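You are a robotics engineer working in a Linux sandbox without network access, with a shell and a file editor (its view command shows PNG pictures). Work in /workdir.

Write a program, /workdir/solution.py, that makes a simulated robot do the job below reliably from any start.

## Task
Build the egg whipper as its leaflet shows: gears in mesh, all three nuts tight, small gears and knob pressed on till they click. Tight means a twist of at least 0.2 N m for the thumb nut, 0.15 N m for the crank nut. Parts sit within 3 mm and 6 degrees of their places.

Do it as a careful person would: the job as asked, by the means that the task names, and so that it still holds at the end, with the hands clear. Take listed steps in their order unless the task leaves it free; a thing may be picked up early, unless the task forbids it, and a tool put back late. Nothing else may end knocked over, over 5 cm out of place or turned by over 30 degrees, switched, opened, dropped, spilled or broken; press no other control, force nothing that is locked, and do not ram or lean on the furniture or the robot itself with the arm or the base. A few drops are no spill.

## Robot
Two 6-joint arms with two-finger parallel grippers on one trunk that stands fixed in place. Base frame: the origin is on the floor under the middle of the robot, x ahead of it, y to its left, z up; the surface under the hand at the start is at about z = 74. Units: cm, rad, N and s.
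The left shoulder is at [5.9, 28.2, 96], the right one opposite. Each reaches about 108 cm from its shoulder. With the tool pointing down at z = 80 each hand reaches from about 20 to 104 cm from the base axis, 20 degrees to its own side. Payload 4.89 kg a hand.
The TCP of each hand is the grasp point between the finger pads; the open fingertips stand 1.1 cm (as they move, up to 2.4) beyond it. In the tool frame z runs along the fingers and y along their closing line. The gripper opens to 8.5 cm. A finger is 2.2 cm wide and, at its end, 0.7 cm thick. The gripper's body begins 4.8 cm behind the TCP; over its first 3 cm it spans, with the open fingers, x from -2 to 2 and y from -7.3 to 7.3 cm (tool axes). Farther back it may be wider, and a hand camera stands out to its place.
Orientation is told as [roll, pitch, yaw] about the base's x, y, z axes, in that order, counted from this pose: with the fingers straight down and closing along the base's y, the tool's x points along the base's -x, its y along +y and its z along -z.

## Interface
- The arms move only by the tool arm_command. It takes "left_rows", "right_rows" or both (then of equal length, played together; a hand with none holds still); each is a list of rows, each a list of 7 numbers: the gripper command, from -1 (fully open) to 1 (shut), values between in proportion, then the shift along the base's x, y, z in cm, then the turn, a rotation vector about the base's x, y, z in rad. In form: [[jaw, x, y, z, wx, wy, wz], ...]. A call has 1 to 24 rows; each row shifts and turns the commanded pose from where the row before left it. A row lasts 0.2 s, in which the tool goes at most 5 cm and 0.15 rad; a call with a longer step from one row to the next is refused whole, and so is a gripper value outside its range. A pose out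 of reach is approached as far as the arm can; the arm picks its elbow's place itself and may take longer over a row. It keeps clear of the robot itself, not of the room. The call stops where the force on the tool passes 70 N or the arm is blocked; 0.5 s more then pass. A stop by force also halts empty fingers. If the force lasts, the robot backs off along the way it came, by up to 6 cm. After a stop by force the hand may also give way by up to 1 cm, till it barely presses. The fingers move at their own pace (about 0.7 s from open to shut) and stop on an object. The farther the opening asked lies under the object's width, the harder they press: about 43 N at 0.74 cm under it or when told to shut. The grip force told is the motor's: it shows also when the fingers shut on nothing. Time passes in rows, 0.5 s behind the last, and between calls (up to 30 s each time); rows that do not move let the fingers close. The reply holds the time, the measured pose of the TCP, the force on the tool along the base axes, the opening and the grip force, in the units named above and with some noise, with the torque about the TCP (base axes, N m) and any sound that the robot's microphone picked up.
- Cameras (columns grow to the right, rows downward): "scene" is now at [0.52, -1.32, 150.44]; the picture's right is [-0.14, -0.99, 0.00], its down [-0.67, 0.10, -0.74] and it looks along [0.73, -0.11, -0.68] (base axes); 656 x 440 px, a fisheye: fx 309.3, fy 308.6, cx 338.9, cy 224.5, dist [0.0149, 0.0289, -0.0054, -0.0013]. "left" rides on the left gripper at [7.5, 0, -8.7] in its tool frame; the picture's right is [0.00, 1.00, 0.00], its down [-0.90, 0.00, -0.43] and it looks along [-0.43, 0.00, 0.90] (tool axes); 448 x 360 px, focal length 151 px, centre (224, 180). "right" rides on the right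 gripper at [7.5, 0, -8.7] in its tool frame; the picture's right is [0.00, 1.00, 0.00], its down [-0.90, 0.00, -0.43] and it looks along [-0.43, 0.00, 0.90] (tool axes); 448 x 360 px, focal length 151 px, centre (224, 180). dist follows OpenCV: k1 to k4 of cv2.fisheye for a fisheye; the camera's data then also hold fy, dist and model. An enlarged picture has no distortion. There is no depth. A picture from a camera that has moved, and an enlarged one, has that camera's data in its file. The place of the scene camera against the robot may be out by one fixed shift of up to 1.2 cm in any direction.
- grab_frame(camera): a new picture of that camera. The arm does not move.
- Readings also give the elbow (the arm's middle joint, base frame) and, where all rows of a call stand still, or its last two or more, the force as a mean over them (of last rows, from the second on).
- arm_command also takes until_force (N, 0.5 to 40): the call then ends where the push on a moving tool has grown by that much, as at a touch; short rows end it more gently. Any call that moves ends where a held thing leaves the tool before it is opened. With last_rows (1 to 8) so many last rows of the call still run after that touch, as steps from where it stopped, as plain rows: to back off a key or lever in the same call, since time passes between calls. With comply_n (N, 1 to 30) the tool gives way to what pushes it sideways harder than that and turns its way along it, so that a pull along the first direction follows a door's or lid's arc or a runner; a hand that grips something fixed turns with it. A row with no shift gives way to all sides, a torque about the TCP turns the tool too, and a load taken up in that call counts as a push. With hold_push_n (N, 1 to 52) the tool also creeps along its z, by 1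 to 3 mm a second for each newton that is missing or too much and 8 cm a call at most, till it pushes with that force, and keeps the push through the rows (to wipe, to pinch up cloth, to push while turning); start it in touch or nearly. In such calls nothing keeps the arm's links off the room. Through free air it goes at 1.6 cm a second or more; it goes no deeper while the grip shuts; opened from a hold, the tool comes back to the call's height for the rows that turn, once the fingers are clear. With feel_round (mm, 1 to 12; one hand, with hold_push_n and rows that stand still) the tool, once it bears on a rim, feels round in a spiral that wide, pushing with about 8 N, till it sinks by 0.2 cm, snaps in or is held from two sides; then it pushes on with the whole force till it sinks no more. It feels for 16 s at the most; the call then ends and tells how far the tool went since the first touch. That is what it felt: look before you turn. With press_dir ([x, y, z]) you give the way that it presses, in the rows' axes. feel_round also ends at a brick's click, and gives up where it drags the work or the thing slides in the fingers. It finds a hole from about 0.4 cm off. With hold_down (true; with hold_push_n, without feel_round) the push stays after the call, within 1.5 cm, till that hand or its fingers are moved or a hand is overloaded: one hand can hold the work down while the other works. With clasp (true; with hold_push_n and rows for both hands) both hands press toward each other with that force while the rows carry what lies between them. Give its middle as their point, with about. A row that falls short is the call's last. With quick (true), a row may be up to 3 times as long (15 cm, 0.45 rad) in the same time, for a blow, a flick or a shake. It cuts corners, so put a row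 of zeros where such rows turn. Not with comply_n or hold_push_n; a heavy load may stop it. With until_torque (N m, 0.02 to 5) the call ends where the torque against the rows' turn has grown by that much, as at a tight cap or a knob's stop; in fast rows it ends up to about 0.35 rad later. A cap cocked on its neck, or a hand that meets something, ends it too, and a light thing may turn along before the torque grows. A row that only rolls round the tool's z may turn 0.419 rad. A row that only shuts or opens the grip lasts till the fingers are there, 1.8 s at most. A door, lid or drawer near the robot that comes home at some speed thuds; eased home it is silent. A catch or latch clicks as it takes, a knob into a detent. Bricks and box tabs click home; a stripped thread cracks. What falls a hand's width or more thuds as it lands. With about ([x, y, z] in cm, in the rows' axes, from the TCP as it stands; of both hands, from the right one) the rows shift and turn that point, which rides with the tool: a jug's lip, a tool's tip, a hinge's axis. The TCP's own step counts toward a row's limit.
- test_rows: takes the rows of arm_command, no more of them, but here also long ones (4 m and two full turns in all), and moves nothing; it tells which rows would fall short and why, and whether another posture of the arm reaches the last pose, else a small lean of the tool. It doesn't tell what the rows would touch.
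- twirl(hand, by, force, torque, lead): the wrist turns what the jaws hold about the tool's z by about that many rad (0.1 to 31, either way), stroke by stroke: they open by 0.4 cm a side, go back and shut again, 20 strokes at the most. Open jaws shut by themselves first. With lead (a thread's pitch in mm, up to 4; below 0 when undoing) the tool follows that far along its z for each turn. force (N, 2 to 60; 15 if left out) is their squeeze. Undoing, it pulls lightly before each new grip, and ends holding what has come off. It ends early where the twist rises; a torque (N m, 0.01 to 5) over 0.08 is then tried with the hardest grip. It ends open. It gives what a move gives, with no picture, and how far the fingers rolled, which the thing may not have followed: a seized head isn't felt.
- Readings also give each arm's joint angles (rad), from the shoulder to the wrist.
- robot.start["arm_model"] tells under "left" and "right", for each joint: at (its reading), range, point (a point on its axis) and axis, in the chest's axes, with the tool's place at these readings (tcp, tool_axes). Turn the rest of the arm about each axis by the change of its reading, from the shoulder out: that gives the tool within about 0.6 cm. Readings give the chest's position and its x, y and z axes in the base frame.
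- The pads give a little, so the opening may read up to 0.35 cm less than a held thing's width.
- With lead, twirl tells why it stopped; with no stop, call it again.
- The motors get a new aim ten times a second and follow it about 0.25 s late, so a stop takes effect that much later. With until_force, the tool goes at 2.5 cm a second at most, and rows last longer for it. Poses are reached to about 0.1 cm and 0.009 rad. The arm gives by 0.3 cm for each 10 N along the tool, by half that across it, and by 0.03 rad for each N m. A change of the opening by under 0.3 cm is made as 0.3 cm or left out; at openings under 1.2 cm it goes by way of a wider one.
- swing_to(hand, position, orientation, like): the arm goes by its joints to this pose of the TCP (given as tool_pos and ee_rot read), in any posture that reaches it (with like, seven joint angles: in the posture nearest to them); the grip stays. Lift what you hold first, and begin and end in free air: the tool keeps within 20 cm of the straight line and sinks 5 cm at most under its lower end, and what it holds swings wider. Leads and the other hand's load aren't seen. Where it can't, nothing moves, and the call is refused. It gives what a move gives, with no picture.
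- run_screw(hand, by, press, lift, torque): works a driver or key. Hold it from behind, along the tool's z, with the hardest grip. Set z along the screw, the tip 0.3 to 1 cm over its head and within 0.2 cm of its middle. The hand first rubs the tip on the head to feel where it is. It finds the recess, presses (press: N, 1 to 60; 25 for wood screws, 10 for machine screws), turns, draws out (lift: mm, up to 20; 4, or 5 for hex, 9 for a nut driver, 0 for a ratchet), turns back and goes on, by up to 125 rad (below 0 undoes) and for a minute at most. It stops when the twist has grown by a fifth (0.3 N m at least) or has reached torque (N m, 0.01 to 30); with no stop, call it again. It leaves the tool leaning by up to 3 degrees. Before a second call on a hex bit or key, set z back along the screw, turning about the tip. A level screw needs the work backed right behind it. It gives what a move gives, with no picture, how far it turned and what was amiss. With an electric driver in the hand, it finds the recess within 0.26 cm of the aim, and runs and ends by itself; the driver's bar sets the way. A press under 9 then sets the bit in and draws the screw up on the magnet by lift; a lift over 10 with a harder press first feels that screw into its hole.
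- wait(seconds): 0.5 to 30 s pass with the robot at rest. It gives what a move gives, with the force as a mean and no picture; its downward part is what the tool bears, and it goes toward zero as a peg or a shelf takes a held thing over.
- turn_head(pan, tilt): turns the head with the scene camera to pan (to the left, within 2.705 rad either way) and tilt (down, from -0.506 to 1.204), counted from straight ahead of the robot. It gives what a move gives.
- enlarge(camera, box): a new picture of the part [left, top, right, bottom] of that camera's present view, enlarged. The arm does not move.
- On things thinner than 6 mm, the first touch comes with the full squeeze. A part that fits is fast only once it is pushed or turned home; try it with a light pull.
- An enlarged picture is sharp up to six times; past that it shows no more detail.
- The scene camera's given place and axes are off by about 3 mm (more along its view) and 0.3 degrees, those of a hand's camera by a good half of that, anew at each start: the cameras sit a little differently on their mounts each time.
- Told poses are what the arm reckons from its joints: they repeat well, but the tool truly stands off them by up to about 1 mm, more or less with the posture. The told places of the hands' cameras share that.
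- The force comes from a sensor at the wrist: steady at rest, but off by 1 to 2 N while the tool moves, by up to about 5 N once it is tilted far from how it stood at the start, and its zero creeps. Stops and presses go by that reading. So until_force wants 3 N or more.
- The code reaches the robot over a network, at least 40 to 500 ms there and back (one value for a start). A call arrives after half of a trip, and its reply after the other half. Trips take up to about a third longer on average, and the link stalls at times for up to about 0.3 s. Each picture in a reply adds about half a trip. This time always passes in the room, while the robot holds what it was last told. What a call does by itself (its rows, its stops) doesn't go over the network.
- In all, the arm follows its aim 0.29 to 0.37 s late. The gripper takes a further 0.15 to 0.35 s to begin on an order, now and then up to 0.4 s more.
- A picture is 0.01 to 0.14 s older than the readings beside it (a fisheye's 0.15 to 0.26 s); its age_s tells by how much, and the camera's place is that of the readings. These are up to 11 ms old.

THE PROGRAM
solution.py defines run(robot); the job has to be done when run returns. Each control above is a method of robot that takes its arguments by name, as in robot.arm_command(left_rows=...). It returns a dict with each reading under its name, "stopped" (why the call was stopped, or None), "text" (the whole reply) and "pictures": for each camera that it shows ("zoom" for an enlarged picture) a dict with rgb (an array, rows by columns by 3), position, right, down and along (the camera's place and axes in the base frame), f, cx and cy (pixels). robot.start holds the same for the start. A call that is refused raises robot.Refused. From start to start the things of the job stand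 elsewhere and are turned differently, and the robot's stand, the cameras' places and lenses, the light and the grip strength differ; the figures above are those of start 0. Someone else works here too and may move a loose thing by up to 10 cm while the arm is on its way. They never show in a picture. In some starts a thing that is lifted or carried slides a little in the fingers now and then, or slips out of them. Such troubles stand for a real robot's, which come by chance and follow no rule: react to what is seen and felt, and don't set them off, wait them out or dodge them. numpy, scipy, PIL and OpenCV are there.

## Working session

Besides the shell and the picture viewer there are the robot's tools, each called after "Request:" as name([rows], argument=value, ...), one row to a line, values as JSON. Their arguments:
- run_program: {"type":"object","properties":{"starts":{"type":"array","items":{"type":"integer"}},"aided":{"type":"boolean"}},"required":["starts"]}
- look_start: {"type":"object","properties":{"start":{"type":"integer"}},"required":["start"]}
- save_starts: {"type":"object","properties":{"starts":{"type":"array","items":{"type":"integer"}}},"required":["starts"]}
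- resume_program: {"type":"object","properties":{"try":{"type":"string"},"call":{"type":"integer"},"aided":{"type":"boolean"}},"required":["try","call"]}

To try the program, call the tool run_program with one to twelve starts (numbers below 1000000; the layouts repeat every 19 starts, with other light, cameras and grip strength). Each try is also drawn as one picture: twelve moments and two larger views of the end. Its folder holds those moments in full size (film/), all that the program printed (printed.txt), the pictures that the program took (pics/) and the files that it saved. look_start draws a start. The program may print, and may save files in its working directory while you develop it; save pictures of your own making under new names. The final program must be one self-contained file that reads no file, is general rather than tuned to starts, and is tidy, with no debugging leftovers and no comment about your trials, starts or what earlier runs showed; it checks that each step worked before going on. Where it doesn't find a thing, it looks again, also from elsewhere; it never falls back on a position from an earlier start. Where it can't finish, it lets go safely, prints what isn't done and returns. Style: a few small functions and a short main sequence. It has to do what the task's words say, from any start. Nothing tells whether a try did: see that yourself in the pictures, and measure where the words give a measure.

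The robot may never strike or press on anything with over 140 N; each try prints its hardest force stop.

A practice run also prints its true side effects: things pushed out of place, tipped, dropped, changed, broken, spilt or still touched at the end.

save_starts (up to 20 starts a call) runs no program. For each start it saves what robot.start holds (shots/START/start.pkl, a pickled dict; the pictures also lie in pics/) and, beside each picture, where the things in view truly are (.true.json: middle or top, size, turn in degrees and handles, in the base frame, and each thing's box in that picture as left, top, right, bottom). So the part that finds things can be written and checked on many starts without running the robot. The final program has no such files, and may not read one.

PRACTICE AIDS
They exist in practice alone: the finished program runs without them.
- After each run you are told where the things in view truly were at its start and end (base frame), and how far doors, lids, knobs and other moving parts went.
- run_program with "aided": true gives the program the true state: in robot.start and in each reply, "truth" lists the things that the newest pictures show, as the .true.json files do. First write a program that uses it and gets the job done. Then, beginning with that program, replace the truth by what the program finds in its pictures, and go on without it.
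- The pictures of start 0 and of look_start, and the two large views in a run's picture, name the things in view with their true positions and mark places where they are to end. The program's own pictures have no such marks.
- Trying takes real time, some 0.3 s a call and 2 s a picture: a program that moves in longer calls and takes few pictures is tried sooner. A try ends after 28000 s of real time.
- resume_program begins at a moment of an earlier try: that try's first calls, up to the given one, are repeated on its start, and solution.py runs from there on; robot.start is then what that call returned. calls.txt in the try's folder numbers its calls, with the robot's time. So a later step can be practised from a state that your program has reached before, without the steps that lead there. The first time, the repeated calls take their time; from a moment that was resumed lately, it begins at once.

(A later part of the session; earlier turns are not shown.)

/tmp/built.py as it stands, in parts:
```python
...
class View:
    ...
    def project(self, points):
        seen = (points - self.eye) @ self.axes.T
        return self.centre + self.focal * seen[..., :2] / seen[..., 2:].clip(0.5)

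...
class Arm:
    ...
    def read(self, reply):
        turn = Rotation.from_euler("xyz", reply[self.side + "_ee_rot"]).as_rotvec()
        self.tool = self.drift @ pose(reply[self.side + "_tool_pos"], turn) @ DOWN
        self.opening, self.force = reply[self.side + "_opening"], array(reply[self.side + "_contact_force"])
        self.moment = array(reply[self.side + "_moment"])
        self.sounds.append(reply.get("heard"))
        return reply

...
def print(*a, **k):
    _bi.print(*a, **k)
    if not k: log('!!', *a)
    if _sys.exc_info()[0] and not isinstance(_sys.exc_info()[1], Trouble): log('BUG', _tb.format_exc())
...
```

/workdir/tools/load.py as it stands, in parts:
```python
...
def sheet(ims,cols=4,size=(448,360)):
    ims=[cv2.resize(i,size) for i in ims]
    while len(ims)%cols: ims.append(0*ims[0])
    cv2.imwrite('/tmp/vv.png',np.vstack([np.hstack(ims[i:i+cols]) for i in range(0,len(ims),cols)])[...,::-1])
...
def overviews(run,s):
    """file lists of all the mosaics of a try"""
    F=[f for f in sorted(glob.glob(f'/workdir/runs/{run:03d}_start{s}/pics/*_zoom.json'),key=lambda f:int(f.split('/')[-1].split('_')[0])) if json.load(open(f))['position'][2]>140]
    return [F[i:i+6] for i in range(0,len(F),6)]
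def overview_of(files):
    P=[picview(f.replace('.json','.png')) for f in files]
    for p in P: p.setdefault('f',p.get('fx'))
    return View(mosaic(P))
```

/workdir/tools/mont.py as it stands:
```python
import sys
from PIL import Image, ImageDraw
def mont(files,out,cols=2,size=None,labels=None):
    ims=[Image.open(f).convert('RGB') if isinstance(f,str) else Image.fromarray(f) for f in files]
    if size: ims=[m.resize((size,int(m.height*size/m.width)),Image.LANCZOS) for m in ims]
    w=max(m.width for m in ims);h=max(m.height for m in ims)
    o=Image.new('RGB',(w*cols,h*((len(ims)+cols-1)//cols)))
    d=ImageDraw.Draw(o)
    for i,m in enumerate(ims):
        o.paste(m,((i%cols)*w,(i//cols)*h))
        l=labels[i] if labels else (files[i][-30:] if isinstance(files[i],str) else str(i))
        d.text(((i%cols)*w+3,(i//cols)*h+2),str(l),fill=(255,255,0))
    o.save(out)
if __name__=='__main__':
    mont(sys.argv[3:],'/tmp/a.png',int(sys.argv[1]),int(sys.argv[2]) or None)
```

Request:
run_program(starts=[131,132,133,134,135,136,137,138,139,140])

```text
start 131: the program ran to its end; ended at 1376 s after 548 calls; force stops 0; side effects: none; picture: runs/043_start131/film.png
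truly, at the start (base frame, cm): whipper base middle [53.2, 2.1, 81.2], turned 94.0 degrees; whipper bowl middle [53.5, -20.0, 77.8], turned -107.0 degrees; gear deck middle [64.5, 25.4, 76.6], turned -86.0 degrees; bridge plate middle [77.5, 26.3, 75.8], turned -86.0 degrees; beater middle [87.0, -26.2, 78.2], turned 155.0 degrees; beater middle [75.3, 8.4, 78.2], turned 0.0 degrees; large gear middle [69.4, -4.2, 78.5], turned 101.0 degrees; spacer sleeve middle [53.8, 17.8, 75.3], turned -180.0 degrees; spacer sleeve middle [91.9, 32.1, 75.3], turned -78.0 degrees; crank arm middle [85.4, -16.5, 75.2], turned -97.0 degrees; funnel middle [80.1, -0.6, 77.3], turned -136.0 degrees; yolk strainer middle [95.0, -46.3, 74.9], turned 165.0 degrees; small gear middle [98.1, -32.6, 74.8], turned -158.0 degrees; small gear middle [59.9, -34.3, 74.8], turned 37.0 degrees; thumb nut middle [58.9, 52.2, 74.8], turned 63.0 degrees; crank nut middle [68.6, 43.6, 74.8], turned -157.0 degrees
truly, at the end (base frame, cm): whipper base middle [53.2, 2.1, 81.2], turned 94.0 degrees; whipper bowl middle [52.4, 2.1, 79.4], turned -104.0 degrees; gear deck middle [52.5, 2.1, 84.5], turned 94.0 degrees; bridge plate middle [50.7, 2.0, 86.8], turned 94.0 degrees; beater middle [54.7, 0.1, 81.5], turned -13.0 degrees; beater middle [54.3, 4.4, 81.5], turned 160.0 degrees; large gear middle [49.3, -1.6, 88.3], turned 118.0 degrees; spacer sleeve middle [52.1, 10.3, 85.1], turned -179.0 degrees; spacer sleeve middle [53.0, -6.1, 85.1], turned -65.0 degrees; crank arm middle [50.5, -3.9, 92.0], turned -64.0 degrees; funnel middle [49.4, 5.4, 86.1], turned -58.0 degrees; yolk strainer middle [49.5, 5.4, 89.4], turned 165.0 degrees; small gear middle [54.3, 4.4, 85.4], turned 16.0 degrees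; small gear middle [54.7, 0.1, 85.4], turned -137.0 degrees; thumb nut middle [52.0, 10.3, 88.0], turned -24.0 degrees; thumb nut middle [53.1, -6.1, 88.0], turned 39.0 degrees
Trouble: the sleeve has moved.
The egg whipper is built.

start 132: the program ran to its end; ended at 1574 s after 577 calls; force stops 0; side effects: none; picture: runs/043_start132/film.png
truly, at the start (base frame, cm): whipper base middle [51.4, -13.3, 81.2], turned 87.0 degrees; whipper bowl middle [58.1, -33.4, 77.8], turned -102.0 degrees; gear deck middle [49.7, 6.9, 76.6], turned -174.0 degrees; bridge plate middle [67.3, 12.8, 75.8], turned -87.0 degrees; beater middle [71.2, -27.1, 79.0], turned -91.0 degrees; beater middle [62.8, -44.8, 78.2], turned 30.0 degrees; large gear middle [70.2, -14.7, 78.5], turned 34.0 degrees; spacer sleeve middle [52.0, 24.0, 75.3], turned -4.0 degrees; spacer sleeve middle [70.8, 25.4, 75.3], turned -105.0 degrees; crank arm middle [78.4, -4.9, 75.2], turned 177.0 degrees; funnel middle [71.1, -39.2, 80.1], turned -91.0 degrees; yolk strainer middle [81.7, -39.7, 74.9], turned 17.0 degrees; small gear middle [33.4, -21.4, 74.8], turned -44.0 degrees; small gear middle [93.9, -51.3, 74.8], turned -35.0 degrees; thumb nut middle [74.6, 39.4, 74.8], turned -127.0 degrees; thumb nut middle [65.2, -1.7, 74.8], turned 51.0 degrees
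truly, at the end (base frame, cm): whipper base middle [51.3, -13.3, 81.2], turned 87.0 degrees; whipper bowl middle [50.8, -13.1, 79.4], turned -134.0 degrees; gear deck middle [50.7, -13.2, 84.5], turned 87.0 degrees; bridge plate middle [48.9, -13.1, 86.8], turned 87.0 degrees; beater middle [52.6, -15.4, 81.5], turned 39.0 degrees; beater middle [52.7, -11.2, 81.5], turned -86.0 degrees; large gear middle [47.1, -16.6, 88.3], turned 105.0 degrees; spacer sleeve middle [51.1, -5.1, 85.1], turned -8.0 degrees; spacer sleeve middle [50.3, -21.4, 85.1], turned -94.0 degrees; crank arm middle [47.8, -19.1, 92.0], turned -74.0 degrees; funnel middle [47.9, -9.6, 86.1], turned -91.0 degrees; yolk strainer middle [48.0, -9.6, 89.4], turned 30.0 degrees; small gear middle [52.6, -15.4, 85.4], turned 77.0 degrees; small gear middle [52.7, -11.2, 85.4], turned -150.0 degrees; thumb nut middle [51.1, -5.1, 88.0], turned -168.0 degrees; thumb nut middle [50.3, -21.4, 88.0], turned 23.0 degrees
Trouble: the right arm stopped: stopped in row 5 (right hand): the held thing left the tool; the commanded pose is now the measured one.
Trouble: the left arm stopped: stopped in row 19 (left hand): the held thing left the tool; the commanded pose is now the measured one.
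The egg whipper is built.

start 133: the program ran to its end; ended at 1226 s after 497 calls; force stops 0; side effects: none; picture: runs/043_start133/film.png
truly, at the start (base frame, cm): whipper base middle [50.4, -4.7, 81.2], turned 104.0 degrees; whipper bowl middle [57.3, -26.9, 77.8], turned -71.0 degrees; gear deck middle [47.9, 19.6, 76.2], turned -4.0 degrees; bridge plate middle [70.0, 17.7, 75.8], turned -100.0 degrees; beater middle [85.7, -41.4, 78.2], turned 165.0 degrees; beater middle [63.9, -39.7, 78.2], turned 174.0 degrees; large gear middle [71.4, -10.2, 78.5], turned 31.0 degrees; spacer sleeve middle [60.8, 35.2, 75.3], turned -49.0 degrees; spacer sleeve middle [45.0, 30.0, 75.3], turned -47.0 degrees; crank arm middle [71.3, 0.9, 75.2], turned -61.0 degrees; funnel middle [95.5, -29.4, 77.3], turned -68.0 degrees; yolk strainer middle [82.7, -34.4, 74.9], turned 80.0 degrees; small gear middle [38.3, -26.9, 74.8], turned -76.0 degrees; small gear middle [42.5, -35.1, 74.8], turned 21.0 degrees; thumb nut middle [79.0, 27.4, 74.8], turned -52.0 degrees; thumb nut middle [42.3, 40.8, 74.8], turned 52.0 degrees
truly, at the end (base frame, cm): whipper base middle [50.4, -4.6, 81.2], turned 103.0 degrees; whipper bowl middle [49.8, -4.8, 79.4], turned -52.0 degrees; gear deck middle [49.8, -4.7, 84.5], turned 103.0 degrees; bridge plate middle [48.0, -5.2, 86.8], turned 103.0 degrees; beater middle [51.2, -2.2, 81.5], turned -100.0 degrees; beater middle [52.3, -6.3, 81.5], turned 56.0 degrees; large gear middle [47.3, -9.0, 88.3], turned 31.0 degrees; spacer sleeve middle [47.8, 3.2, 85.1], turned -56.0 degrees; spacer sleeve middle [51.7, -12.8, 85.1], turned -50.0 degrees; crank arm middle [48.7, -11.1, 92.0], turned -58.0 degrees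; funnel middle [46.2, -2.1, 86.1], turned -50.0 degrees; yolk strainer middle [46.2, -2.0, 89.4], turned 90.0 degrees; small gear middle [52.3, -6.3, 85.4], turned 155.0 degrees; small gear middle [51.2, -2.2, 85.4], turned 135.0 degrees; thumb nut middle [47.9, 3.2, 88.0], turned -85.0 degrees; thumb nut middle [51.7, -12.8, 88.0], turned 30.0 degrees
The egg whipper is built.

start 134: the program ran to its end; ended at 1480 s after 531 calls; force stops 0; side effects: none; picture: runs/043_start134/film.png
truly, at the start (base frame, cm): whipper base middle [52.9, -2.2, 81.2], turned 73.0 degrees; whipper bowl middle [62.7, -34.3, 77.8], turned 94.0 degrees; gear deck middle [77.1, 41.5, 75.2], turned -29.0 degrees; bridge plate middle [74.7, 18.3, 75.8], turned -91.0 degrees; beater middle [60.0, -18.4, 78.2], turned 110.0 degrees; beater middle [85.0, -24.7, 78.2], turned 165.0 degrees; large gear middle [74.6, -2.5, 78.5], turned 92.0 degrees; spacer sleeve middle [36.2, 6.3, 75.3], turned 83.0 degrees; spacer sleeve middle [38.8, 22.8, 75.3], turned -74.0 degrees; crank arm middle [88.3, 19.6, 75.2], turned 170.0 degrees; funnel middle [88.9, -40.5, 77.3], turned -63.0 degrees; yolk strainer middle [90.1, -52.4, 74.9], turned 96.0 degrees; small gear middle [51.5, -23.6, 74.8], turned -7.0 degrees; small gear middle [69.2, -15.1, 74.8], turned -176.0 degrees; thumb nut middle [58.4, 30.8, 74.8], turned -15.0 degrees; thumb nut middle [45.5, 23.9, 74.8], turned -144.0 degrees
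truly, at the end (base frame, cm): whipper base middle [52.8, -2.2, 81.2], turned 73.0 degrees; whipper bowl middle [52.3, -2.0, 79.4], turned 102.0 degrees; gear deck middle [52.3, -2.0, 84.5], turned 72.0 degrees; bridge plate middle [50.5, -1.5, 86.8], turned 73.0 degrees; beater middle [53.6, -4.7, 81.5], turned -143.0 degrees; beater middle [54.8, -0.6, 81.5], turned 104.0 degrees; large gear middle [48.0, -4.3, 88.3], turned 171.0 degrees; spacer sleeve middle [49.8, -9.9, 85.1], turned 61.0 degrees; spacer sleeve middle [54.7, 5.8, 85.1], turned -80.0 degrees; crank arm middle [47.8, -6.9, 92.0], turned -93.0 degrees; funnel middle [50.5, 2.3, 86.1], turned -5.0 degrees; yolk strainer middle [50.4, 2.3, 89.5], turned 94.0 degrees; small gear middle [54.8, -0.6, 85.4], turned -92.0 degrees; small gear middle [53.6, -4.7, 85.4], turned -71.0 degrees; thumb nut middle [49.8, -9.8, 88.0], turned -40.0 degrees; thumb nut middle [54.7, 5.8, 88.0], turned -172.0 degrees
Trouble: the deck has moved.
The egg whipper is built.

start 135: the program ran to its end; ended at 1304 s after 555 calls; force stops 0; side effects: none; picture: runs/043_start135/film.png
truly, at the start (base frame, cm): whipper base middle [59.2, -5.1, 81.2], turned 177.0 degrees; whipper bowl middle [53.8, -23.7, 77.8], turned -7.0 degrees; gear deck middle [54.5, 18.8, 76.6], turned 9.0 degrees; bridge plate middle [79.0, 16.6, 75.8], turned -85.0 degrees; beater middle [88.6, -5.6, 78.2], turned 70.0 degrees; beater middle [68.6, -25.9, 78.2], turned -19.0 degrees; large gear middle [78.8, -11.5, 78.5], turned -114.0 degrees; spacer sleeve middle [63.9, 29.8, 75.3], turned -134.0 degrees; spacer sleeve middle [83.8, 35.4, 75.3], turned -48.0 degrees; crank arm middle [92.1, 26.9, 75.2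], turned -12.0 degrees; funnel middle [97.8, -31.1, 77.3], turned -42.0 degrees; yolk strainer middle [103.8, -40.8, 74.9], turned -92.0 degrees; small gear middle [66.3, -40.3, 74.8], turned 34.0 degrees; small gear middle [54.5, -37.4, 74.8], turned 67.0 degrees; thumb nut middle [90.4, 41.0, 74.8], turned -25.0 degrees; crank knob middle [86.5, 2.0, 75.2], turned -164.0 degrees
truly, at the end (base frame, cm): whipper base middle [59.2, -5.1, 81.2], turned 177.0 degrees; whipper bowl middle [59.1, -5.8, 79.4], turned -7.0 degrees; gear deck middle [59.3, -5.7, 84.5], turned 177.0 degrees; bridge plate middle [59.1, -7.5, 86.8], turned 177.0 degrees; beater middle [57.3, -3.6, 81.5], turned -109.0 degrees; beater middle [61.5, -3.7, 81.5], turned 169.0 degrees; large gear middle [62.6, -9.3, 88.3], turned -75.0 degrees; spacer sleeve middle [51.0, -5.2, 85.1], turned -137.0 degrees; crank arm middle [65.1, -8.6, 92.0], turned 14.0 degrees; funnel middle [55.6, -8.4, 86.1], turned -77.0 degrees; yolk strainer middle [55.6, -8.4, 89.4], turned -89.0 degrees; small gear middle [57.3, -3.6, 85.4], turned -148.0 degrees; small gear middle [61.5, -3.7, 85.4], turned -106.0 degrees; thumb nut middle [51.0, -5.2, 88.0], turned 66.0 degrees; thumb nut middle [67.4, -6.2, 88.0], turned -57.0 degrees; crank nut middle [62.6, -9.3, 92.5], turned -72.0 degrees
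solution.py:1969: RuntimeWarning: invalid value encountered in arccos
  log('  pick', arm.side, thing.kind.name, thing.pose[:3, 3], 'tilt %.0f' % np.degrees(np.arccos(-tool[2, 2]))); _pick(b, arm, thing, tool, v); log('  held open=%.2f' % arm.opening)
The egg whipper is built.

start 136: the program ran to its end; ended at 1700 s after 1181 calls; force stops 0; side effects: none; picture: runs/043_start136/film.png
truly, at the start (base frame, cm): whipper base middle [58.5, 5.0, 81.2], turned -94.0 degrees; whipper bowl middle [57.7, -18.4, 77.8], turned -87.0 degrees; gear deck middle [48.4, 32.3, 76.5], turned 33.0 degrees; bridge plate middle [64.9, 33.8, 75.8], turned -71.0 degrees; beater middle [75.4, -32.7, 78.2], turned -164.0 degrees; beater middle [54.3, -32.8, 78.2], turned 179.0 degrees; large gear middle [73.9, -1.4, 78.5], turned -83.0 degrees; spacer sleeve middle [43.1, 49.3, 75.3], turned 85.0 degrees; spacer sleeve middle [54.7, 52.3, 75.3], turned 98.0 degrees; crank arm middle [85.6, 31.6, 75.2], turned 57.0 degrees; funnel middle [45.9, -36.9, 77.3], turned 11.0 degrees; yolk strainer middle [81.0, -42.7, 74.9], turned 25.0 degrees; small gear middle [43.0, 6.0, 74.8], turned -113.0 degrees; small gear middle [39.8, -11.6, 74.8], turned 44.0 degrees; thumb nut middle [48.3, 49.1, 74.8], turned -2.0 degrees; crank nut middle [72.1, 8.0, 74.8], turned 111.0 degrees
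truly, at the end (base frame, cm): whipper base middle [58.5, 5.1, 81.2], turned -94.0 degrees; whipper bowl middle [59.1, 4.9, 79.4], turned -77.0 degrees; gear deck middle [59.2, 4.9, 84.5], turned -94.0 degrees; bridge plate middle [61.0, 4.9, 86.8], turned -94.0 degrees; beater middle [57.4, 7.2, 81.5], turned 84.0 degrees; beater middle [57.1, 3.0, 81.5], turned -36.0 degrees; large gear middle [62.9, 8.2, 88.3], turned -69.0 degrees; spacer sleeve middle [58.6, -3.1, 85.1], turned 88.0 degrees; spacer sleeve middle [59.7, 13.2, 85.1], turned 92.0 degrees; crank arm middle [62.0, 10.6, 92.0], turned 110.0 degrees; funnel middle [62.0, 1.3, 86.1], turned 88.0 degrees; yolk strainer middle [62.0, 1.2, 89.4], turned 19.0 degrees; small gear middle [57.1, 3.0, 85.4], turned 10.0 degrees; small gear middle [57.4, 7.2, 85.4], turned -87.0 degrees; thumb nut middle [59.8, 13.2, 88.0], turned -32.0 degrees; thumb nut middle [58.6, -3.2, 88.0], turned 152.0 degrees
Trouble: the knob cannot be gripped where it lies.
The egg whipper is built.

start 137: the program ran to its end; ended at 1799 s after 755 calls; force stops 0; side effects: none; picture: runs/043_start137/film.png
truly, at the start (base frame, cm): whipper base middle [51.7, 1.6, 81.2], turned 148.0 degrees; whipper bowl middle [55.6, -21.2, 77.8], turned -82.0 degrees; gear deck middle [50.2, 26.1, 76.6], turned -26.0 degrees; bridge plate middle [69.6, 23.8, 75.8], turned -93.0 degrees; beater middle [88.0, -27.4, 78.2], turned 46.0 degrees; beater middle [62.8, -35.6, 78.2], turned -136.0 degrees; large gear middle [76.7, -6.4, 78.5], turned 121.0 degrees; spacer sleeve middle [86.2, 33.8, 75.3], turned 54.0 degrees; spacer sleeve middle [79.2, 23.2, 75.3], turned 44.0 degrees; crank arm middle [74.7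, 4.4, 75.2], turned 180.0 degrees; funnel middle [72.4, -33.7, 80.1], turned -93.0 degrees; yolk strainer middle [82.8, -38.5, 74.9], turned -166.0 degrees; small gear middle [38.7, -24.7, 74.8], turned 24.0 degrees; small gear middle [91.0, -41.3, 74.8], turned -74.0 degrees; thumb nut middle [62.8, 42.2, 74.8], turned -177.0 degrees; crank nut middle [67.6, 6.2, 74.8], turned 95.0 degrees
truly, at the end (base frame, cm): whipper base middle [51.7, 1.6, 81.2], turned 148.0 degrees; whipper bowl middle [51.2, 1.0, 79.4], turned -35.0 degrees; gear deck middle [51.4, 1.1, 84.5], turned 148.0 degrees; bridge plate middle [69.6, 23.8, 75.8], turned -93.0 degrees; beater middle [54.2, 1.6, 81.5], turned 42.0 degrees; beater middle [50.6, 3.9, 81.5], turned -166.0 degrees; large gear middle [76.7, -6.4, 78.5], turned 121.0 degrees; spacer sleeve middle [86.2, 33.8, 75.3], turned 54.0 degrees; spacer sleeve middle [79.2, 23.2, 75.3], turned 44.0 degrees; crank arm middle [74.7, 4.4, 75.2], turned 180.0 degrees; funnel middle [72.4, -33.7, 80.1], turned -93.0 degrees; yolk strainer middle [82.8, -38.5, 74.9], turned -166.0 degrees; small gear middle [54.2, 1.7, 85.3], turned 28.0 degrees; small gear middle [52.2, 5.2, 85.6], turned -60.0 degrees; thumb nut middle [62.8, 42.2, 74.8], turned -177.0 degrees; crank nut middle [67.6, 6.2, 74.8], turned 95.0 degrees
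Trouble: the right arm stopped: stopped in row 4 (right hand): the held thing left the tool; the commanded pose is now the measured one.
Trouble: the small gear cannot be found.
Trouble: the small gear cannot be found.
Trouble: the small gear cannot be found.
Trouble: the small gear cannot be found.
Trouble: the small gear cannot be found.
Trouble: the small gear cannot be found.
Trouble: the small gear cannot be found.
Trouble: the small gear cannot be found.
Trouble: the small gear cannot be found.
Not done: the small gear is not mounted, the large gear is not mounted, the sleeve is not mounted, the sleeve is not mounted, the bridge is not mounted, the thumb nut is not mounted, the thumb nut is not mounted, the crank is not mounted, the crank nut is not mounted, the knob is not mounted, the funnel is not mounted, the strainer is not mounted.

start 138: the program ran to its end; ended at 1410 s after 577 calls; force stops 0; side effects: none; picture: runs/043_start138/film.png
truly, at the start (base frame, cm): whipper base middle [46.1, -10.5, 81.2], turned -3.0 degrees; whipper bowl middle [62.4, -38.3, 77.8], turned -67.0 degrees; gear deck middle [62.5, 11.2, 76.6], turned -97.0 degrees; bridge plate middle [75.5, 9.7, 75.8], turned -97.0 degrees; beater middle [73.9, -51.7, 78.2], turned -155.0 degrees; beater middle [63.0, -25.8, 78.2], turned -67.0 degrees; large gear middle [81.1, -20.8, 78.5], turned -163.0 degrees; spacer sleeve middle [51.5, 28.5, 75.3], turned 60.0 degrees; spacer sleeve middle [75.8, 30.3, 75.3], turned 144.0 degrees; crank arm middle [67.3, -14.6, 75.2], turned 141.0 degrees; funnel middle [77.4, -43.1, 80.1], turned -88.0 degrees; yolk strainer middle [87.6, -52.1, 74.9], turned 121.0 degrees; small gear middle [54.9, -52.2, 74.8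], turned 164.0 degrees; small gear middle [52.0, -24.4, 74.8], turned 57.0 degrees; thumb nut middle [95.8, 13.7, 74.8], turned -114.0 degrees; thumb nut middle [49.3, 3.0, 74.8], turned -175.0 degrees
truly, at the end (base frame, cm): whipper base middle [46.1, -10.5, 81.2], turned -3.0 degrees; whipper bowl middle [46.0, -9.8, 79.4], turned -99.0 degrees; gear deck middle [46.2, -9.9, 84.5], turned -2.0 degrees; bridge plate middle [46.2, -8.0, 86.8], turned -2.0 degrees; beater middle [48.2, -11.9, 81.5], turned 27.0 degrees; beater middle [44.0, -11.8, 81.5], turned 152.0 degrees; large gear middle [42.8, -6.3, 88.3], turned -162.0 degrees; spacer sleeve middle [37.9, -9.4, 85.1], turned 60.0 degrees; spacer sleeve middle [54.3, -10.3, 85.1], turned 136.0 degrees; crank arm middle [40.3, -7.1, 92.0], turned -164.0 degrees; funnel middle [49.7, -7.0, 86.1], turned -28.0 degrees; yolk strainer middle [49.8, -6.9, 89.4], turned 120.0 degrees; small gear middle [48.2, -11.9, 85.4], turned -55.0 degrees; small gear middle [44.0, -11.8, 85.4], turned -77.0 degrees; thumb nut middle [54.3, -10.2, 88.0], turned -144.0 degrees; thumb nut middle [38.0, -9.5, 88.0], turned 150.0 degrees
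Trouble: the small gear has moved.
The egg whipper is built.

start 139: the program ran to its end; ended at 1372 s after 580 calls; force stops 0; side effects: none; picture: runs/043_start139/film.png
truly, at the start (base frame, cm): whipper base middle [68.1, -5.3, 81.2], turned -96.0 degrees; whipper bowl middle [65.6, -25.0, 77.8], turned -90.0 degrees; gear deck middle [55.5, 17.4, 76.1], turned -12.0 degrees; bridge plate middle [81.5, 20.3, 75.8], turned -90.0 degrees; beater middle [88.2, -45.8, 78.2], turned 54.0 degrees; beater middle [70.0, -42.2, 78.2], turned -156.0 degrees; large gear middle [87.1, -11.6, 78.5], turned 44.0 degrees; spacer sleeve middle [79.7, 35.0, 75.3], turned 26.0 degrees; spacer sleeve middle [61.2, 38.6, 75.3], turned 101.0 degrees; crank arm middle [85.0, 4.2, 75.2], turned 100.0 degrees; funnel middle [83.5, -36.7, 80.1], turned -106.0 degrees; yolk strainer middle [104.9, -46.2, 74.9], turned -63.0 degrees; small gear middle [45.8, -31.1, 74.8], turned -163.0 degrees; small gear middle [96.8, -37.4, 74.8], turned 75.0 degrees; thumb nut middle [42.0, 29.9, 74.8], turned 18.0 degrees; thumb nut middle [60.1, 30.9, 74.8], turned 78.0 degrees
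truly, at the end (base frame, cm): whipper base middle [68.1, -5.3, 81.2], turned -96.0 degrees; whipper bowl middle [68.6, -5.4, 79.4], turned -84.0 degrees; gear deck middle [68.8, -5.3, 84.5], turned -96.0 degrees; bridge plate middle [70.6, -5.5, 86.8], turned -96.0 degrees; beater middle [66.6, -7.2, 81.5], turned 133.0 degrees; large gear middle [72.5, -2.2, 88.3], turned 11.0 degrees; spacer sleeve middle [67.8, -13.5, 85.1], turned 27.0 degrees; spacer sleeve middle [69.6, 2.8, 85.1], turned 95.0 degrees; crank arm middle [71.9, 0.4, 92.0], turned 105.0 degrees; funnel middle [71.4, -9.1, 86.1], turned -102.0 degrees; yolk strainer middle [71.5, -9.1, 89.4], turned -32.0 degrees; small gear middle [67.0, -3.0, 85.4], turned 133.0 degrees; small gear middle [66.6, -7.2, 85.4], turned 178.0 degrees; thumb nut middle [69.6, 2.8, 88.0], turned -12.0 degrees; thumb nut middle [67.9, -13.5, 88.0], turned 43.0 degrees; crank nut middle [72.5, -2.2, 92.5], turned -107.0 degrees
Trouble: the small gear has moved.
The egg whipper is built.

start 140: the program ran to its end; ended at 1318 s after 500 calls; force stops 0; side effects: none; picture: runs/043_start140/film.png
truly, at the start (base frame, cm): whipper base middle [52.5, -5.0, 81.2], turned -172.0 degrees; whipper bowl middle [46.7, -23.9, 77.8], turned 18.0 degrees; gear deck middle [38.1, 23.9, 76.0], turned 78.0 degrees; bridge plate middle [64.7, 21.3, 75.8], turned -96.0 degrees; beater middle [83.6, -30.7, 78.2], turned 99.0 degrees; beater middle [37.0, -37.6, 78.2], turned -140.0 degrees; large gear middle [73.6, -9.2, 78.5], turned 13.0 degrees; spacer sleeve middle [47.1, 38.1, 75.3], turned -176.0 degrees; spacer sleeve middle [71.9, 32.7, 75.3], turned -27.0 degrees; crank arm middle [67.1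, 3.2, 75.2], turned 82.0 degrees; funnel middle [79.7, -48.6, 77.3], turned 151.0 degrees; yolk strainer middle [93.6, -43.3, 74.9], turned -134.0 degrees; small gear middle [64.2, -24.3, 74.8], turned -6.0 degrees; small gear middle [61.9, -41.4, 74.8], turned 144.0 degrees; thumb nut middle [79.4, 29.4, 74.8], turned -37.0 degrees; thumb nut middle [46.0, 46.4, 74.8], turned -1.0 degrees
truly, at the end (base frame, cm): whipper base middle [52.5, -4.9, 81.2], turned -172.0 degrees; whipper bowl middle [52.5, -5.5, 79.4], turned -2.0 degrees; gear deck middle [52.6, -5.6, 84.5], turned -172.0 degrees; bridge plate middle [52.9, -7.3, 86.8], turned -172.0 degrees; beater middle [50.3, -3.9, 81.5], turned 87.0 degrees; beater middle [54.5, -3.3, 81.5], turned -113.0 degrees; large gear middle [56.6, -8.5, 88.3], turned -76.0 degrees; spacer sleeve middle [60.7, -4.4, 85.1], turned -166.0 degrees; spacer sleeve middle [44.4, -6.7, 85.1], turned -29.0 degrees; crank arm middle [59.0, -7.4, 92.0], turned 24.0 degrees; funnel middle [49.6, -9.0, 86.1], turned 148.0 degrees; yolk strainer middle [49.7, -9.0, 89.4], turned -130.0 degrees; small gear middle [54.5, -3.3, 85.4], turned 17.0 degrees; small gear middle [50.3, -3.9, 85.4], turned 141.0 degrees; thumb nut middle [44.5, -6.7, 88.0], turned -66.0 degrees; thumb nut middle [60.7, -4.4, 88.0], turned -32.0 degrees
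Trouble: the thumb nut has moved.
The egg whipper is built.
```

```bash
cd /workdir; grep -c BUG runs/043_*/log.txt | tr '\n' ' '; grep -h END runs/043_*/log.txt; cat tools/lg.sh; awk '/-- step 5/,0' runs/043_start137/log.txt | cut -c1-190 | head -90
```

```text
runs/043_start131/log.txt:0 runs/043_start132/log.txt:0 runs/043_start133/log.txt:0 runs/043_start134/log.txt:0 runs/043_start135/log.txt:0 runs/043_start136/log.txt:0 runs/043_start137/log.txt:0 runs/043_start138/log.txt:0 runs/043_start139/log.txt:0 runs/043_start140/log.txt:0 END cpu 76 real 2756
END cpu 74 real 2927
END cpu 62 real 2695
END cpu 65 real 2810
END cpu 76 real 2727
END cpu 199 real 3273
END cpu 526 real 2541
END cpu 70 real 2883
END cpu 80 real 2667
END cpu 62 real 2520
#!/bin/bash
# lg.sh RUN START FROM_PATTERN N [skip]
awk "/$3/,0" /workdir/runs/$(printf %03d $1)_start$2/log.txt | grep -v " wait " | sed -E 's/ d=\[[^]]*\]//; s/ dyaw.*//; s/ +/ /g; s/ n=1//; s/\[ /[/g; s/(\.[0-9]{2})[0-9]/\1/g; s/ M=\[[^]]*\]//; s/; the commanded pose is now.*//; s/ fit / /; s/sup=//' | cut -c1-${6:-130} | tail -n +${5:-1} | head -$4
-- step 5 small gear call 151
  v060 fit small gear n=1 sup=1.00 at [ 91.073 -41.277  74.01 ] d=[-0.003  0.018  0.01 ] tilt=[-0.001 -0.   ] dyaw=0.005
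  pick right small gear [ 91.073 -41.277  74.01 ] tilt 0
  #156 r411 arm_c {'until_force': 12} z=79.89 F=[0.9 0.3 0.3] M=[-0.04  0.14 -0.02] open=3.17  
  v061 fit small gear n=2 sup=0.81 at [ 91.073 -41.279  74.023] d=[ 0.001 -0.002  0.013] tilt=[-0.001 -0.   ] dyaw=-0.000
  v062 fit small gear n=1 sup=0.78 at [ 91.046 -41.322  74.062] d=[-0.009 -0.034 -0.008] tilt=[ 0.003 -0.   ] dyaw=0.000
  v063 fit small gear n=1 sup=0.82 at [ 91.107 -41.299  73.967] d=[-0.074 -0.028  0.088] tilt=[ 0.009 -0.   ] dyaw=-0.002
  v064 fit small gear n=1 sup=0.82 at [ 91.068 -41.327  74.014] d=[-0.03  -0.044  0.04 ] tilt=[0.014 0.01 ] dyaw=0.001
  v065 fit small gear n=1 sup=0.81 at [ 90.975 -41.338  74.101] d=[ 0.062 -0.029 -0.047] tilt=[0.035 0.008] dyaw=0.011
  held open=1.80
  v066 fit deck n=1 sup=0.86 at [51.486  1.062 83.225] d=[-0.01   0.003  0.006] tilt=[0.001 0.   ] dyaw=-0.005
  v067 fit beater n=1 sup=0.97 at [50.762  3.942 77.259] d=[ 0.001  0.045 -0.016] tilt=[0. 0.] dyaw=0.000
  v068 fit small gear n=1 sup=0.93 at [54.361  1.686 84.557] d=[ 0.012  0.029 -0.   ] tilt=[-0.  0.] dyaw=-0.003
  v069 fit small gear n=1 sup=0.78 at [58.091  5.569 88.716] d=[0.013 0.006 0.011] tilt=[ 0.002 -0.   ] dyaw=-0.000
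  v070 fit small gear n=1 sup=0.77 at [58.107  5.579 88.657] d=[-0.004  0.012  0.07 ] tilt=[ 0.011 -0.   ] dyaw=-0.009
  v071 fit small gear n=1 sup=0.78 at [58.06   5.58  88.697] d=[0.041 0.024 0.03 ] tilt=[ 0.024 -0.005] dyaw=-0.000
  v072 fit small gear n=1 sup=0.80 at [58.164  5.567 88.596] d=[-0.057 -0.012  0.132] tilt=[0.002 0.012] dyaw=0.154
  #168 r439 arm_c {} z=90.33 F=[0.1 0.5 0.1] M=[-0.06  0.02 -0.02] open=0.00 stopped in row 4 (right hand): the held thing left the tool; the commanded pose is now the measured one 
!! Trouble: the right arm stopped: stopped in row 4 (right hand): the held thing left the tool; the commanded pose is now the measured one.
  #169 r441 wait {'seconds': 0.5} z=90.31 F=[0.4 0.6 0. ] M=[-0.09  0.07 -0.02] open=0.00  
  #170 r442 wait {'seconds': 0.5} z=90.31 F=[0.4 0.5 0. ] M=[-0.07  0.07 -0.02] open=0.00  
-- step 5 small gear call 172
  v073 overview
!! Trouble: the small gear cannot be found.
  #241 r722 wait {'seconds': 0.5} z=103.04 F=[ 0.5  0.3 -0.2] M=[-0.04  0.06 -0.02] open=6.08  
  #242 r724 wait {'seconds': 0.5} z=103.05 F=[0.4 0.2 0. ] M=[-0.04  0.04 -0.01] open=6.08  
-- step 5 small gear call 242
  v074 overview
!! Trouble: the small gear cannot be found.
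  #306 r978 wait {'seconds': 0.5} z=102.97 F=[ 0.4  0.3 -0.6] M=[-0.03  0.05  0.  ] open=6.08  
  #307 r979 wait {'seconds': 0.5} z=102.97 F=[ 0.5  0.3 -0.5] M=[-0.03  0.06  0.  ] open=6.08  
-- step 5 small gear call 307
  v075 overview
!! Trouble: the small gear cannot be found.
  #371 r1203 wait {'seconds': 0.5} z=102.98 F=[ 0.2  0.  -0.4] M=[0.01 0.02 0.  ] open=6.08  
  #372 r1205 wait {'seconds': 0.5} z=102.98 F=[ 0.1  0.  -0.4] M=[0.   0.01 0.01] open=6.08  
-- step 5 small gear call 372
  v076 overview
!! Trouble: the small gear cannot be found.
  #436 r1446 wait {'seconds': 0.5} z=102.94 F=[ 0.7  0.2 -0.7] M=[-0.01  0.1   0.  ] open=6.08  
  #437 r1449 wait {'seconds': 0.5} z=102.94 F=[ 0.4  0.1 -0.6] M=[0.   0.06 0.  ] open=6.08  
-- step 5 small gear call 437
  v077 overview
!! Trouble: the small gear cannot be found.
  #501 r1705 wait {'seconds': 0.5} z=103.07 F=[ 0.4  0.3 -0.4] M=[-0.04  0.07  0.  ] open=6.08  
  #502 r1706 wait {'seconds': 0.5} z=103.07 F=[ 0.4  0.2 -0.1] M=[-0.01  0.06  0.  ] open=6.08  
-- step 5 small gear call 502
  v078 overview
!! Trouble: the small gear cannot be found.
  #566 r1910 wait {'seconds': 0.5} z=103.03 F=[ 0.2  0.  -0.4] M=[0.02 0.04 0.02] open=6.08  
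  #567 r1911 wait {'seconds': 0.5} z=103.03 F=[ 0.   0.2 -0.5] M=[-0.02  0.01  0.01] open=6.08  
-- step 5 small gear call 567
  v079 overview
!! Trouble: the small gear cannot be found.
  #627 r2107 wait {'seconds': 0.5} z=102.99 F=[ 0.2  0.3 -0.8] M=[-0.03  0.04  0.01] open=6.08  
  #628 r2108 wait {'seconds': 0.5} z=102.99 F=[ 0.2  0.2 -0.7] M=[-0.02  0.05  0.  ] open=6.08  
-- step 5 small gear call 628
  v080 overview
!! Trouble: the small gear cannot be found.
  #692 r2316 wait {'seconds': 0.5} z=102.98 F=[-0.2  0.2 -0.6] M=[-0.01 -0.02  0.  ] open=6.08  
  #693 r2317 wait {'seconds': 0.5} z=102.98 F=[ 0.1  0.2 -0.3] M=[-0.02  0.03  0.01] open=6.08  
-- step 5 small gear call 693
  v081 overview
!! Trouble: the small gear cannot be found.
  #753 r2537 wait {'seconds': 0.5} z=103.03 F=[ 0.1  0.  -0.1] M=[0.03 0.04 0.02] open=6.08  
  #754 r2538 wait {'seconds': 0.5} z=103.03 F=[ 0.  -0.1 -0.2] M=[0.04 0.03 0.01] open=6.08  
!! Not done: the small gear is not mounted, the large gear is not mounted, the sleeve is not mounted, the sleeve is not mounted, the bridge is not mounted, the thumb nut is not mounted, the 
END cpu 526 real 2541
```

View /workdir/runs/043_start137/film.png

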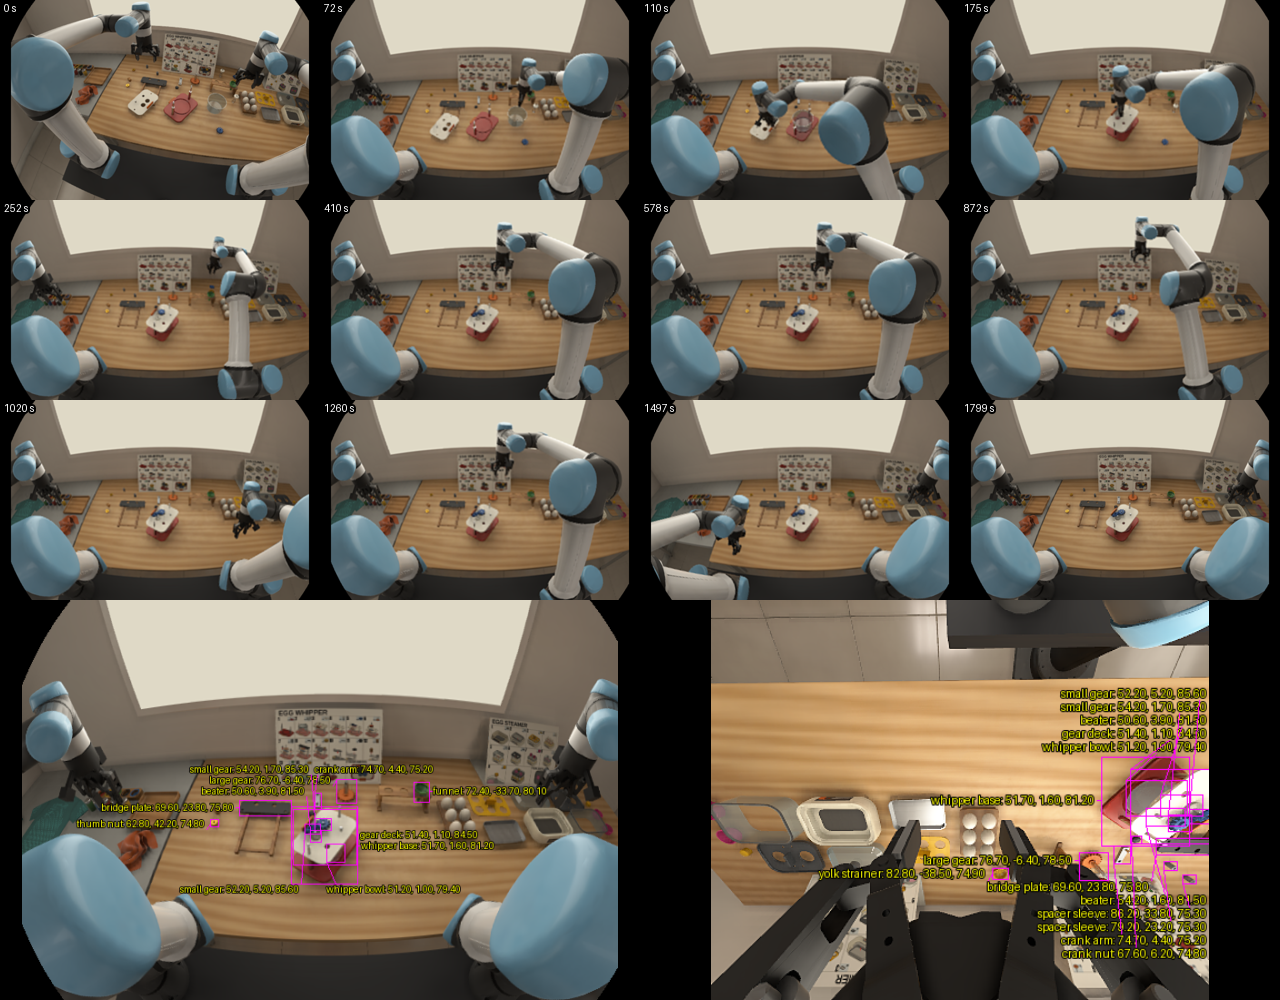

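```bash
cd /workdir && cat > /tmp/t.py <<'EOF'
exec(open('/workdir/tools/load.py').read())
F=sorted(glob.glob('/workdir/runs/043_start137/pics/*_zoom.json'),key=lambda f:int(f.split('/')[-1].split('_')[0]))
out=[]
for f in F:
    j=json.load(open(f)); n=int(f.split('/')[-1].split('_')[0])
    out.append((n,j))
print([ (n,np.round(j['position']).tolist(),int(j.get('f',0))) for n,j in out if 60<n<125][:60])
EOF
python3 /tmp/t.py; ls runs/043_start137/pics | wc -l; sed -n '165,200p' runs/043_start137/calls.txt | cut -c1-100
```

```text
[(62, [54.0, 11.0, 95.0], 373), (65, [50.0, 25.0, 96.0], 195), (66, [50.0, 25.0, 96.0], 242), (69, [41.0, 24.0, 91.0], 217), (74, [41.0, 24.0, 87.0], 171), (80, [49.0, 1.0, 103.0], 270), (81, [49.0, 1.0, 103.0], 222), (82, [49.0, 1.0, 103.0], 171), (84, [61.0, 2.0, 101.0], 171), (86, [61.0, 2.0, 101.0], 171), (89, [61.0, 2.0, 101.0], 171), (95, [61.0, 2.0, 98.0], 206), (97, [87.0, -27.0, 100.0], 469), (98, [87.0, -27.0, 100.0], 903), (102, [88.0, -35.0, 95.0], 907), (107, [88.0, -35.0, 91.0], 672), (110, [54.0, 2.0, 103.0], 250), (111, [54.0, 2.0, 103.0], 903), (112, [54.0, 2.0, 103.0], 672), (115, [54.0, -6.0, 101.0], 672), (117, [54.0, -6.0, 101.0], 672), (123, [54.0, -6.0, 98.0], 825)]
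636
165 270.3 s enlarge
166 270.6 s enlarge
167 271.0 s enlarge
168 272.9 s arm_command
169 274.1 s wait
170 275.3 s wait
171 276.9 s arm_command
172 278.1 s arm_command
173 282.4 s arm_command
174 286.2 s arm_command
175 286.4 s enlarge
176 287.8 s arm_command
177 287.9 s enlarge
178 292.1 s arm_command
179 293.3 s turn_head
180 293.5 s enlarge
181 293.8 s enlarge
182 294.1 s enlarge
183 294.4 s enlarge
184 294.8 s enlarge
185 295.1 s enlarge
186 303.3 s arm_command
187 303.5 s enlarge
188 304.8 s arm_command
189 305.0 s enlarge
190 322.8 s arm_command
191 323.0 s enlarge
192 324.3 s arm_command
193 324.5 s enlarge
194 332.4 s arm_command
195 335.0 s arm_command
196 335.2 s enlarge
197 336.5 s arm_command
198 336.7 s enlarge
199 343.9 s arm_command
200 344.1 s enlarge
```

```bash
cd /workdir && cat > /tmp/t.py <<'EOF'
exec(open('/workdir/tools/load.py').read())
ims=[]
for n in [164,167,175,177,187,189,191,193,196,198,200]:
    f=glob.glob('/workdir/runs/043_start137/pics/%03d_zoom.png'%n)
    if f:
        im=cv2.imread(f[0])[...,::-1].copy(); im=cv2.resize(im,(448,360)); cv2.putText(im,str(n),(3,16),0,.6,(255,0,255),2); ims.append(im)
ov=cv2.imread('/workdir/runs/043_start137/v073.jpg')[...,::-1]; print(ov.shape)
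v=overview_of(overviews(43,137)[1]); u=v.project(array([[52.2,5.2,85.6]]))[0].astype(int)
ims.append(ov[u[1]-144:u[1]+144,u[0]-180:u[0]+180].copy())
sheet(ims,4,(400,320))
EOF
python3 /tmp/t.py
```

```text
(1171, 1734, 3)
```

View /tmp/vv.png

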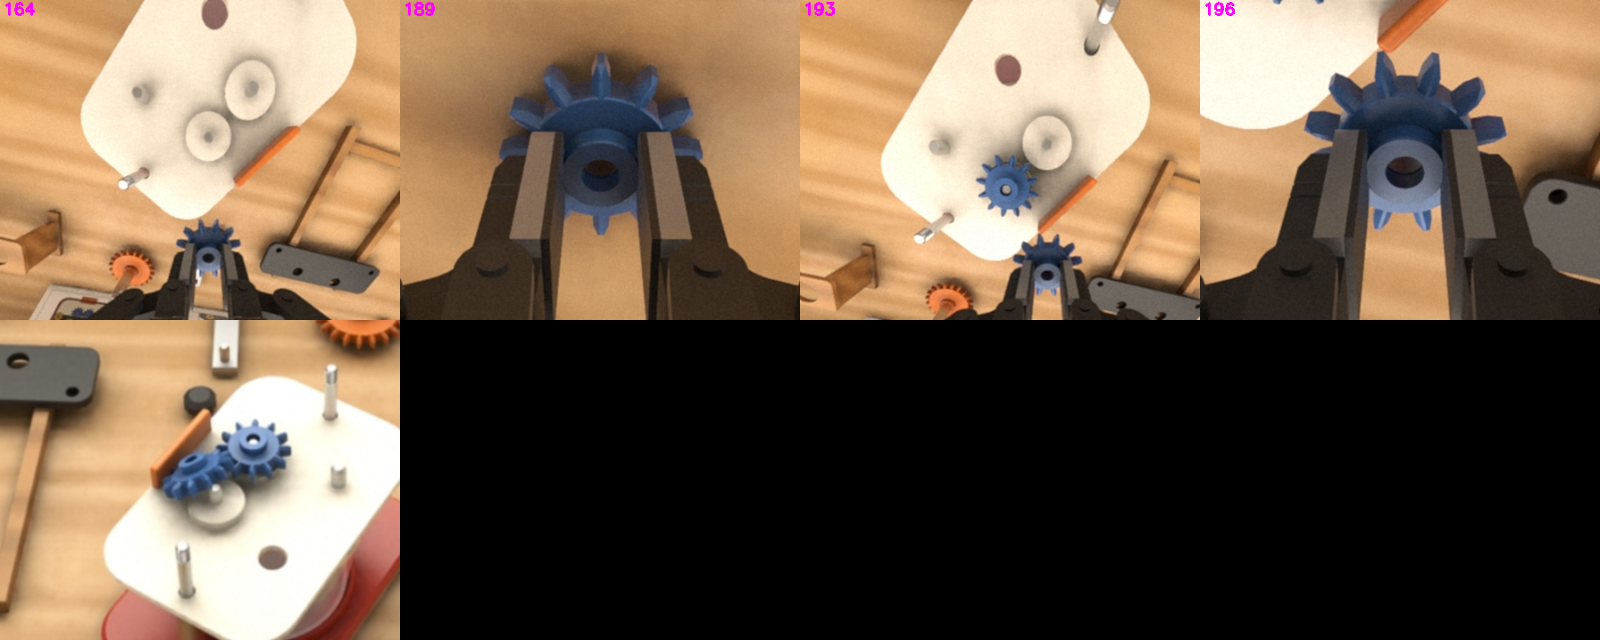

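```bash
cd /workdir && tools/lg.sh 43 136 "-- step 14" 400 | awk 'NR<45 || /!!|pick|overview|set down|-- step/' | cut -c1-120 | head -90; tools/lg.sh 43 136 "-- step 14" 4000 | wc -l
```

```text
-- step 14 knob call 405
 v169 knob 0.12 at [102.51 -21.24 74.00] tilt=[-0. 0.]
 v170 knob 0.30 at [101.80 -16.71 75.15] tilt=[0.03 -0.99]
 v171 knob 0.28 at [101.93 -19.66 75.16] tilt=[-0.03 0.99]
 v172 knob 0.11 at [102.02 -19.66 74.00] tilt=[0. -0.]
 v173 knob 0.31 at [102.14 -17.58 75.15] tilt=[-0.12 -0.99]
 v174 knob 0.28 at [101.93 -20.45 75.16] tilt=[-0.02 0.99]
 v175 knob 0.05 at [102.09 -23.45 73.99] tilt=[-0. 0.]
 v176 knob 0.06 at [102.18 -22.4 74.00] tilt=[0. -0.]
 v177 knob 0.00 at [99.14 -26.56 74. ] tilt=[0. 0.]
 v178 overview
 v179 knob 0.46 at [68.19 32.40 75.14] tilt=[0.30 -0.95 ]
 v180 knob 0.43 at [69.08 29.67 75.14] tilt=[-0.29 0.95]
 v181 knob 0.41 at [69.07 29.68 75.15 ] tilt=[-0.29 0.95]
 v182 knob 0.46 at [68.19 32.40 75.15] tilt=[0.31 -0.94]
 v183 knob n=2 0.10 at [68.19 32.40 75.16] tilt=[0.30 -0.94]
 v184 knob 0.46 at [68.19 32.40 75.16] tilt=[0.30 -0.94]
 v185 knob 0.12 at [68.19 32.40 75.16] tilt=[0.31 -0.94]
 v186 knob n=2 0.11 at [68.19 32.40 75.13] tilt=[0.30 -0.95]
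 v187 knob 0.46 at [68.19 32.40 75.13] tilt=[0.30 -0.95]
 v188 knob 0.09 at [68.19 32.40 75.13] tilt=[0.30 -0.95]
 v189 knob 0.09 at [66.98 34.72 74.00] tilt=[-0. 0.]
 v190 knob 0.20 at [65.85 28.38 75.15 ] tilt=[0.31 -0.94]
 v191 knob 0.23 at [66.71 25.65 75.15 ] tilt=[-0.34 0.93]
 v192 knob 0.31 at [66.40 27.47 74. ] tilt=[-0. -0.]
 v193 knob 0.16 at [69.60 28.48 75.15] tilt=[-0.94 -0.33]
 v194 knob 0.21 at [66.52 27.45 75.15] tilt=[0.94 0.30]
 v195 knob 0.20 at [65.87 27.24 75.14] tilt=[-0.93 -0.34]
 v196 knob 0.26 at [62.13 26.00 75.15] tilt=[0.95 0.29]
 v197 knob 0.29 at [67.45 27.82 73.99] tilt=[0. -0.]
 v198 knob 0.27 at [61.82 25.9 75.15] tilt=[0.95 0.29]
 v199 knob 0.16 at [65.06 26.98 75.15] tilt=[-0.93 -0.33]
 v200 knob 0.30 at [61.67 25.96 74.00] tilt=[0. -0.]
 v201 knob 0.21 at [60.74 26.70 75.15] tilt=[0.31 -0.94]
 v202 knob 0.22 at [61.65 24.01 75.14] tilt=[-0.36 0.93]
 v203 knob 0.21 at [60.35 26.58 75.15 ] tilt=[0.30 -0.94]
 v204 knob 0.26 at [60.91 23.77 75.15 ] tilt=[-0.38 0.92]
 v205 knob 0.30 at [61.78 25.98 74.00] tilt=[0. -0.]
 v206 knob 0.26 at [56.58 24.11 75.15] tilt=[0.94 0.32]
 v207 knob 0.17 at [59.39 25.06 75.15] tilt=[-0.94 -0.32]
 v208 knob 0.25 at [60.74 25.63 74. ] tilt=[0. -0.]
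 v209 knob 0.23 at [61.68 25.82 75.15 ] tilt=[-0.94 -0.32]
 v210 knob 0.23 at [58.44 24.74 75.14] tilt=[0.94 0.31]
 v211 knob 0.25 at [59.43 25.20 73.99] tilt=[0. -0.]
 v529 overview
!! Trouble: the knob cannot be gripped where it lies.
-- step 14 knob call 732
 v560 overview
845
```

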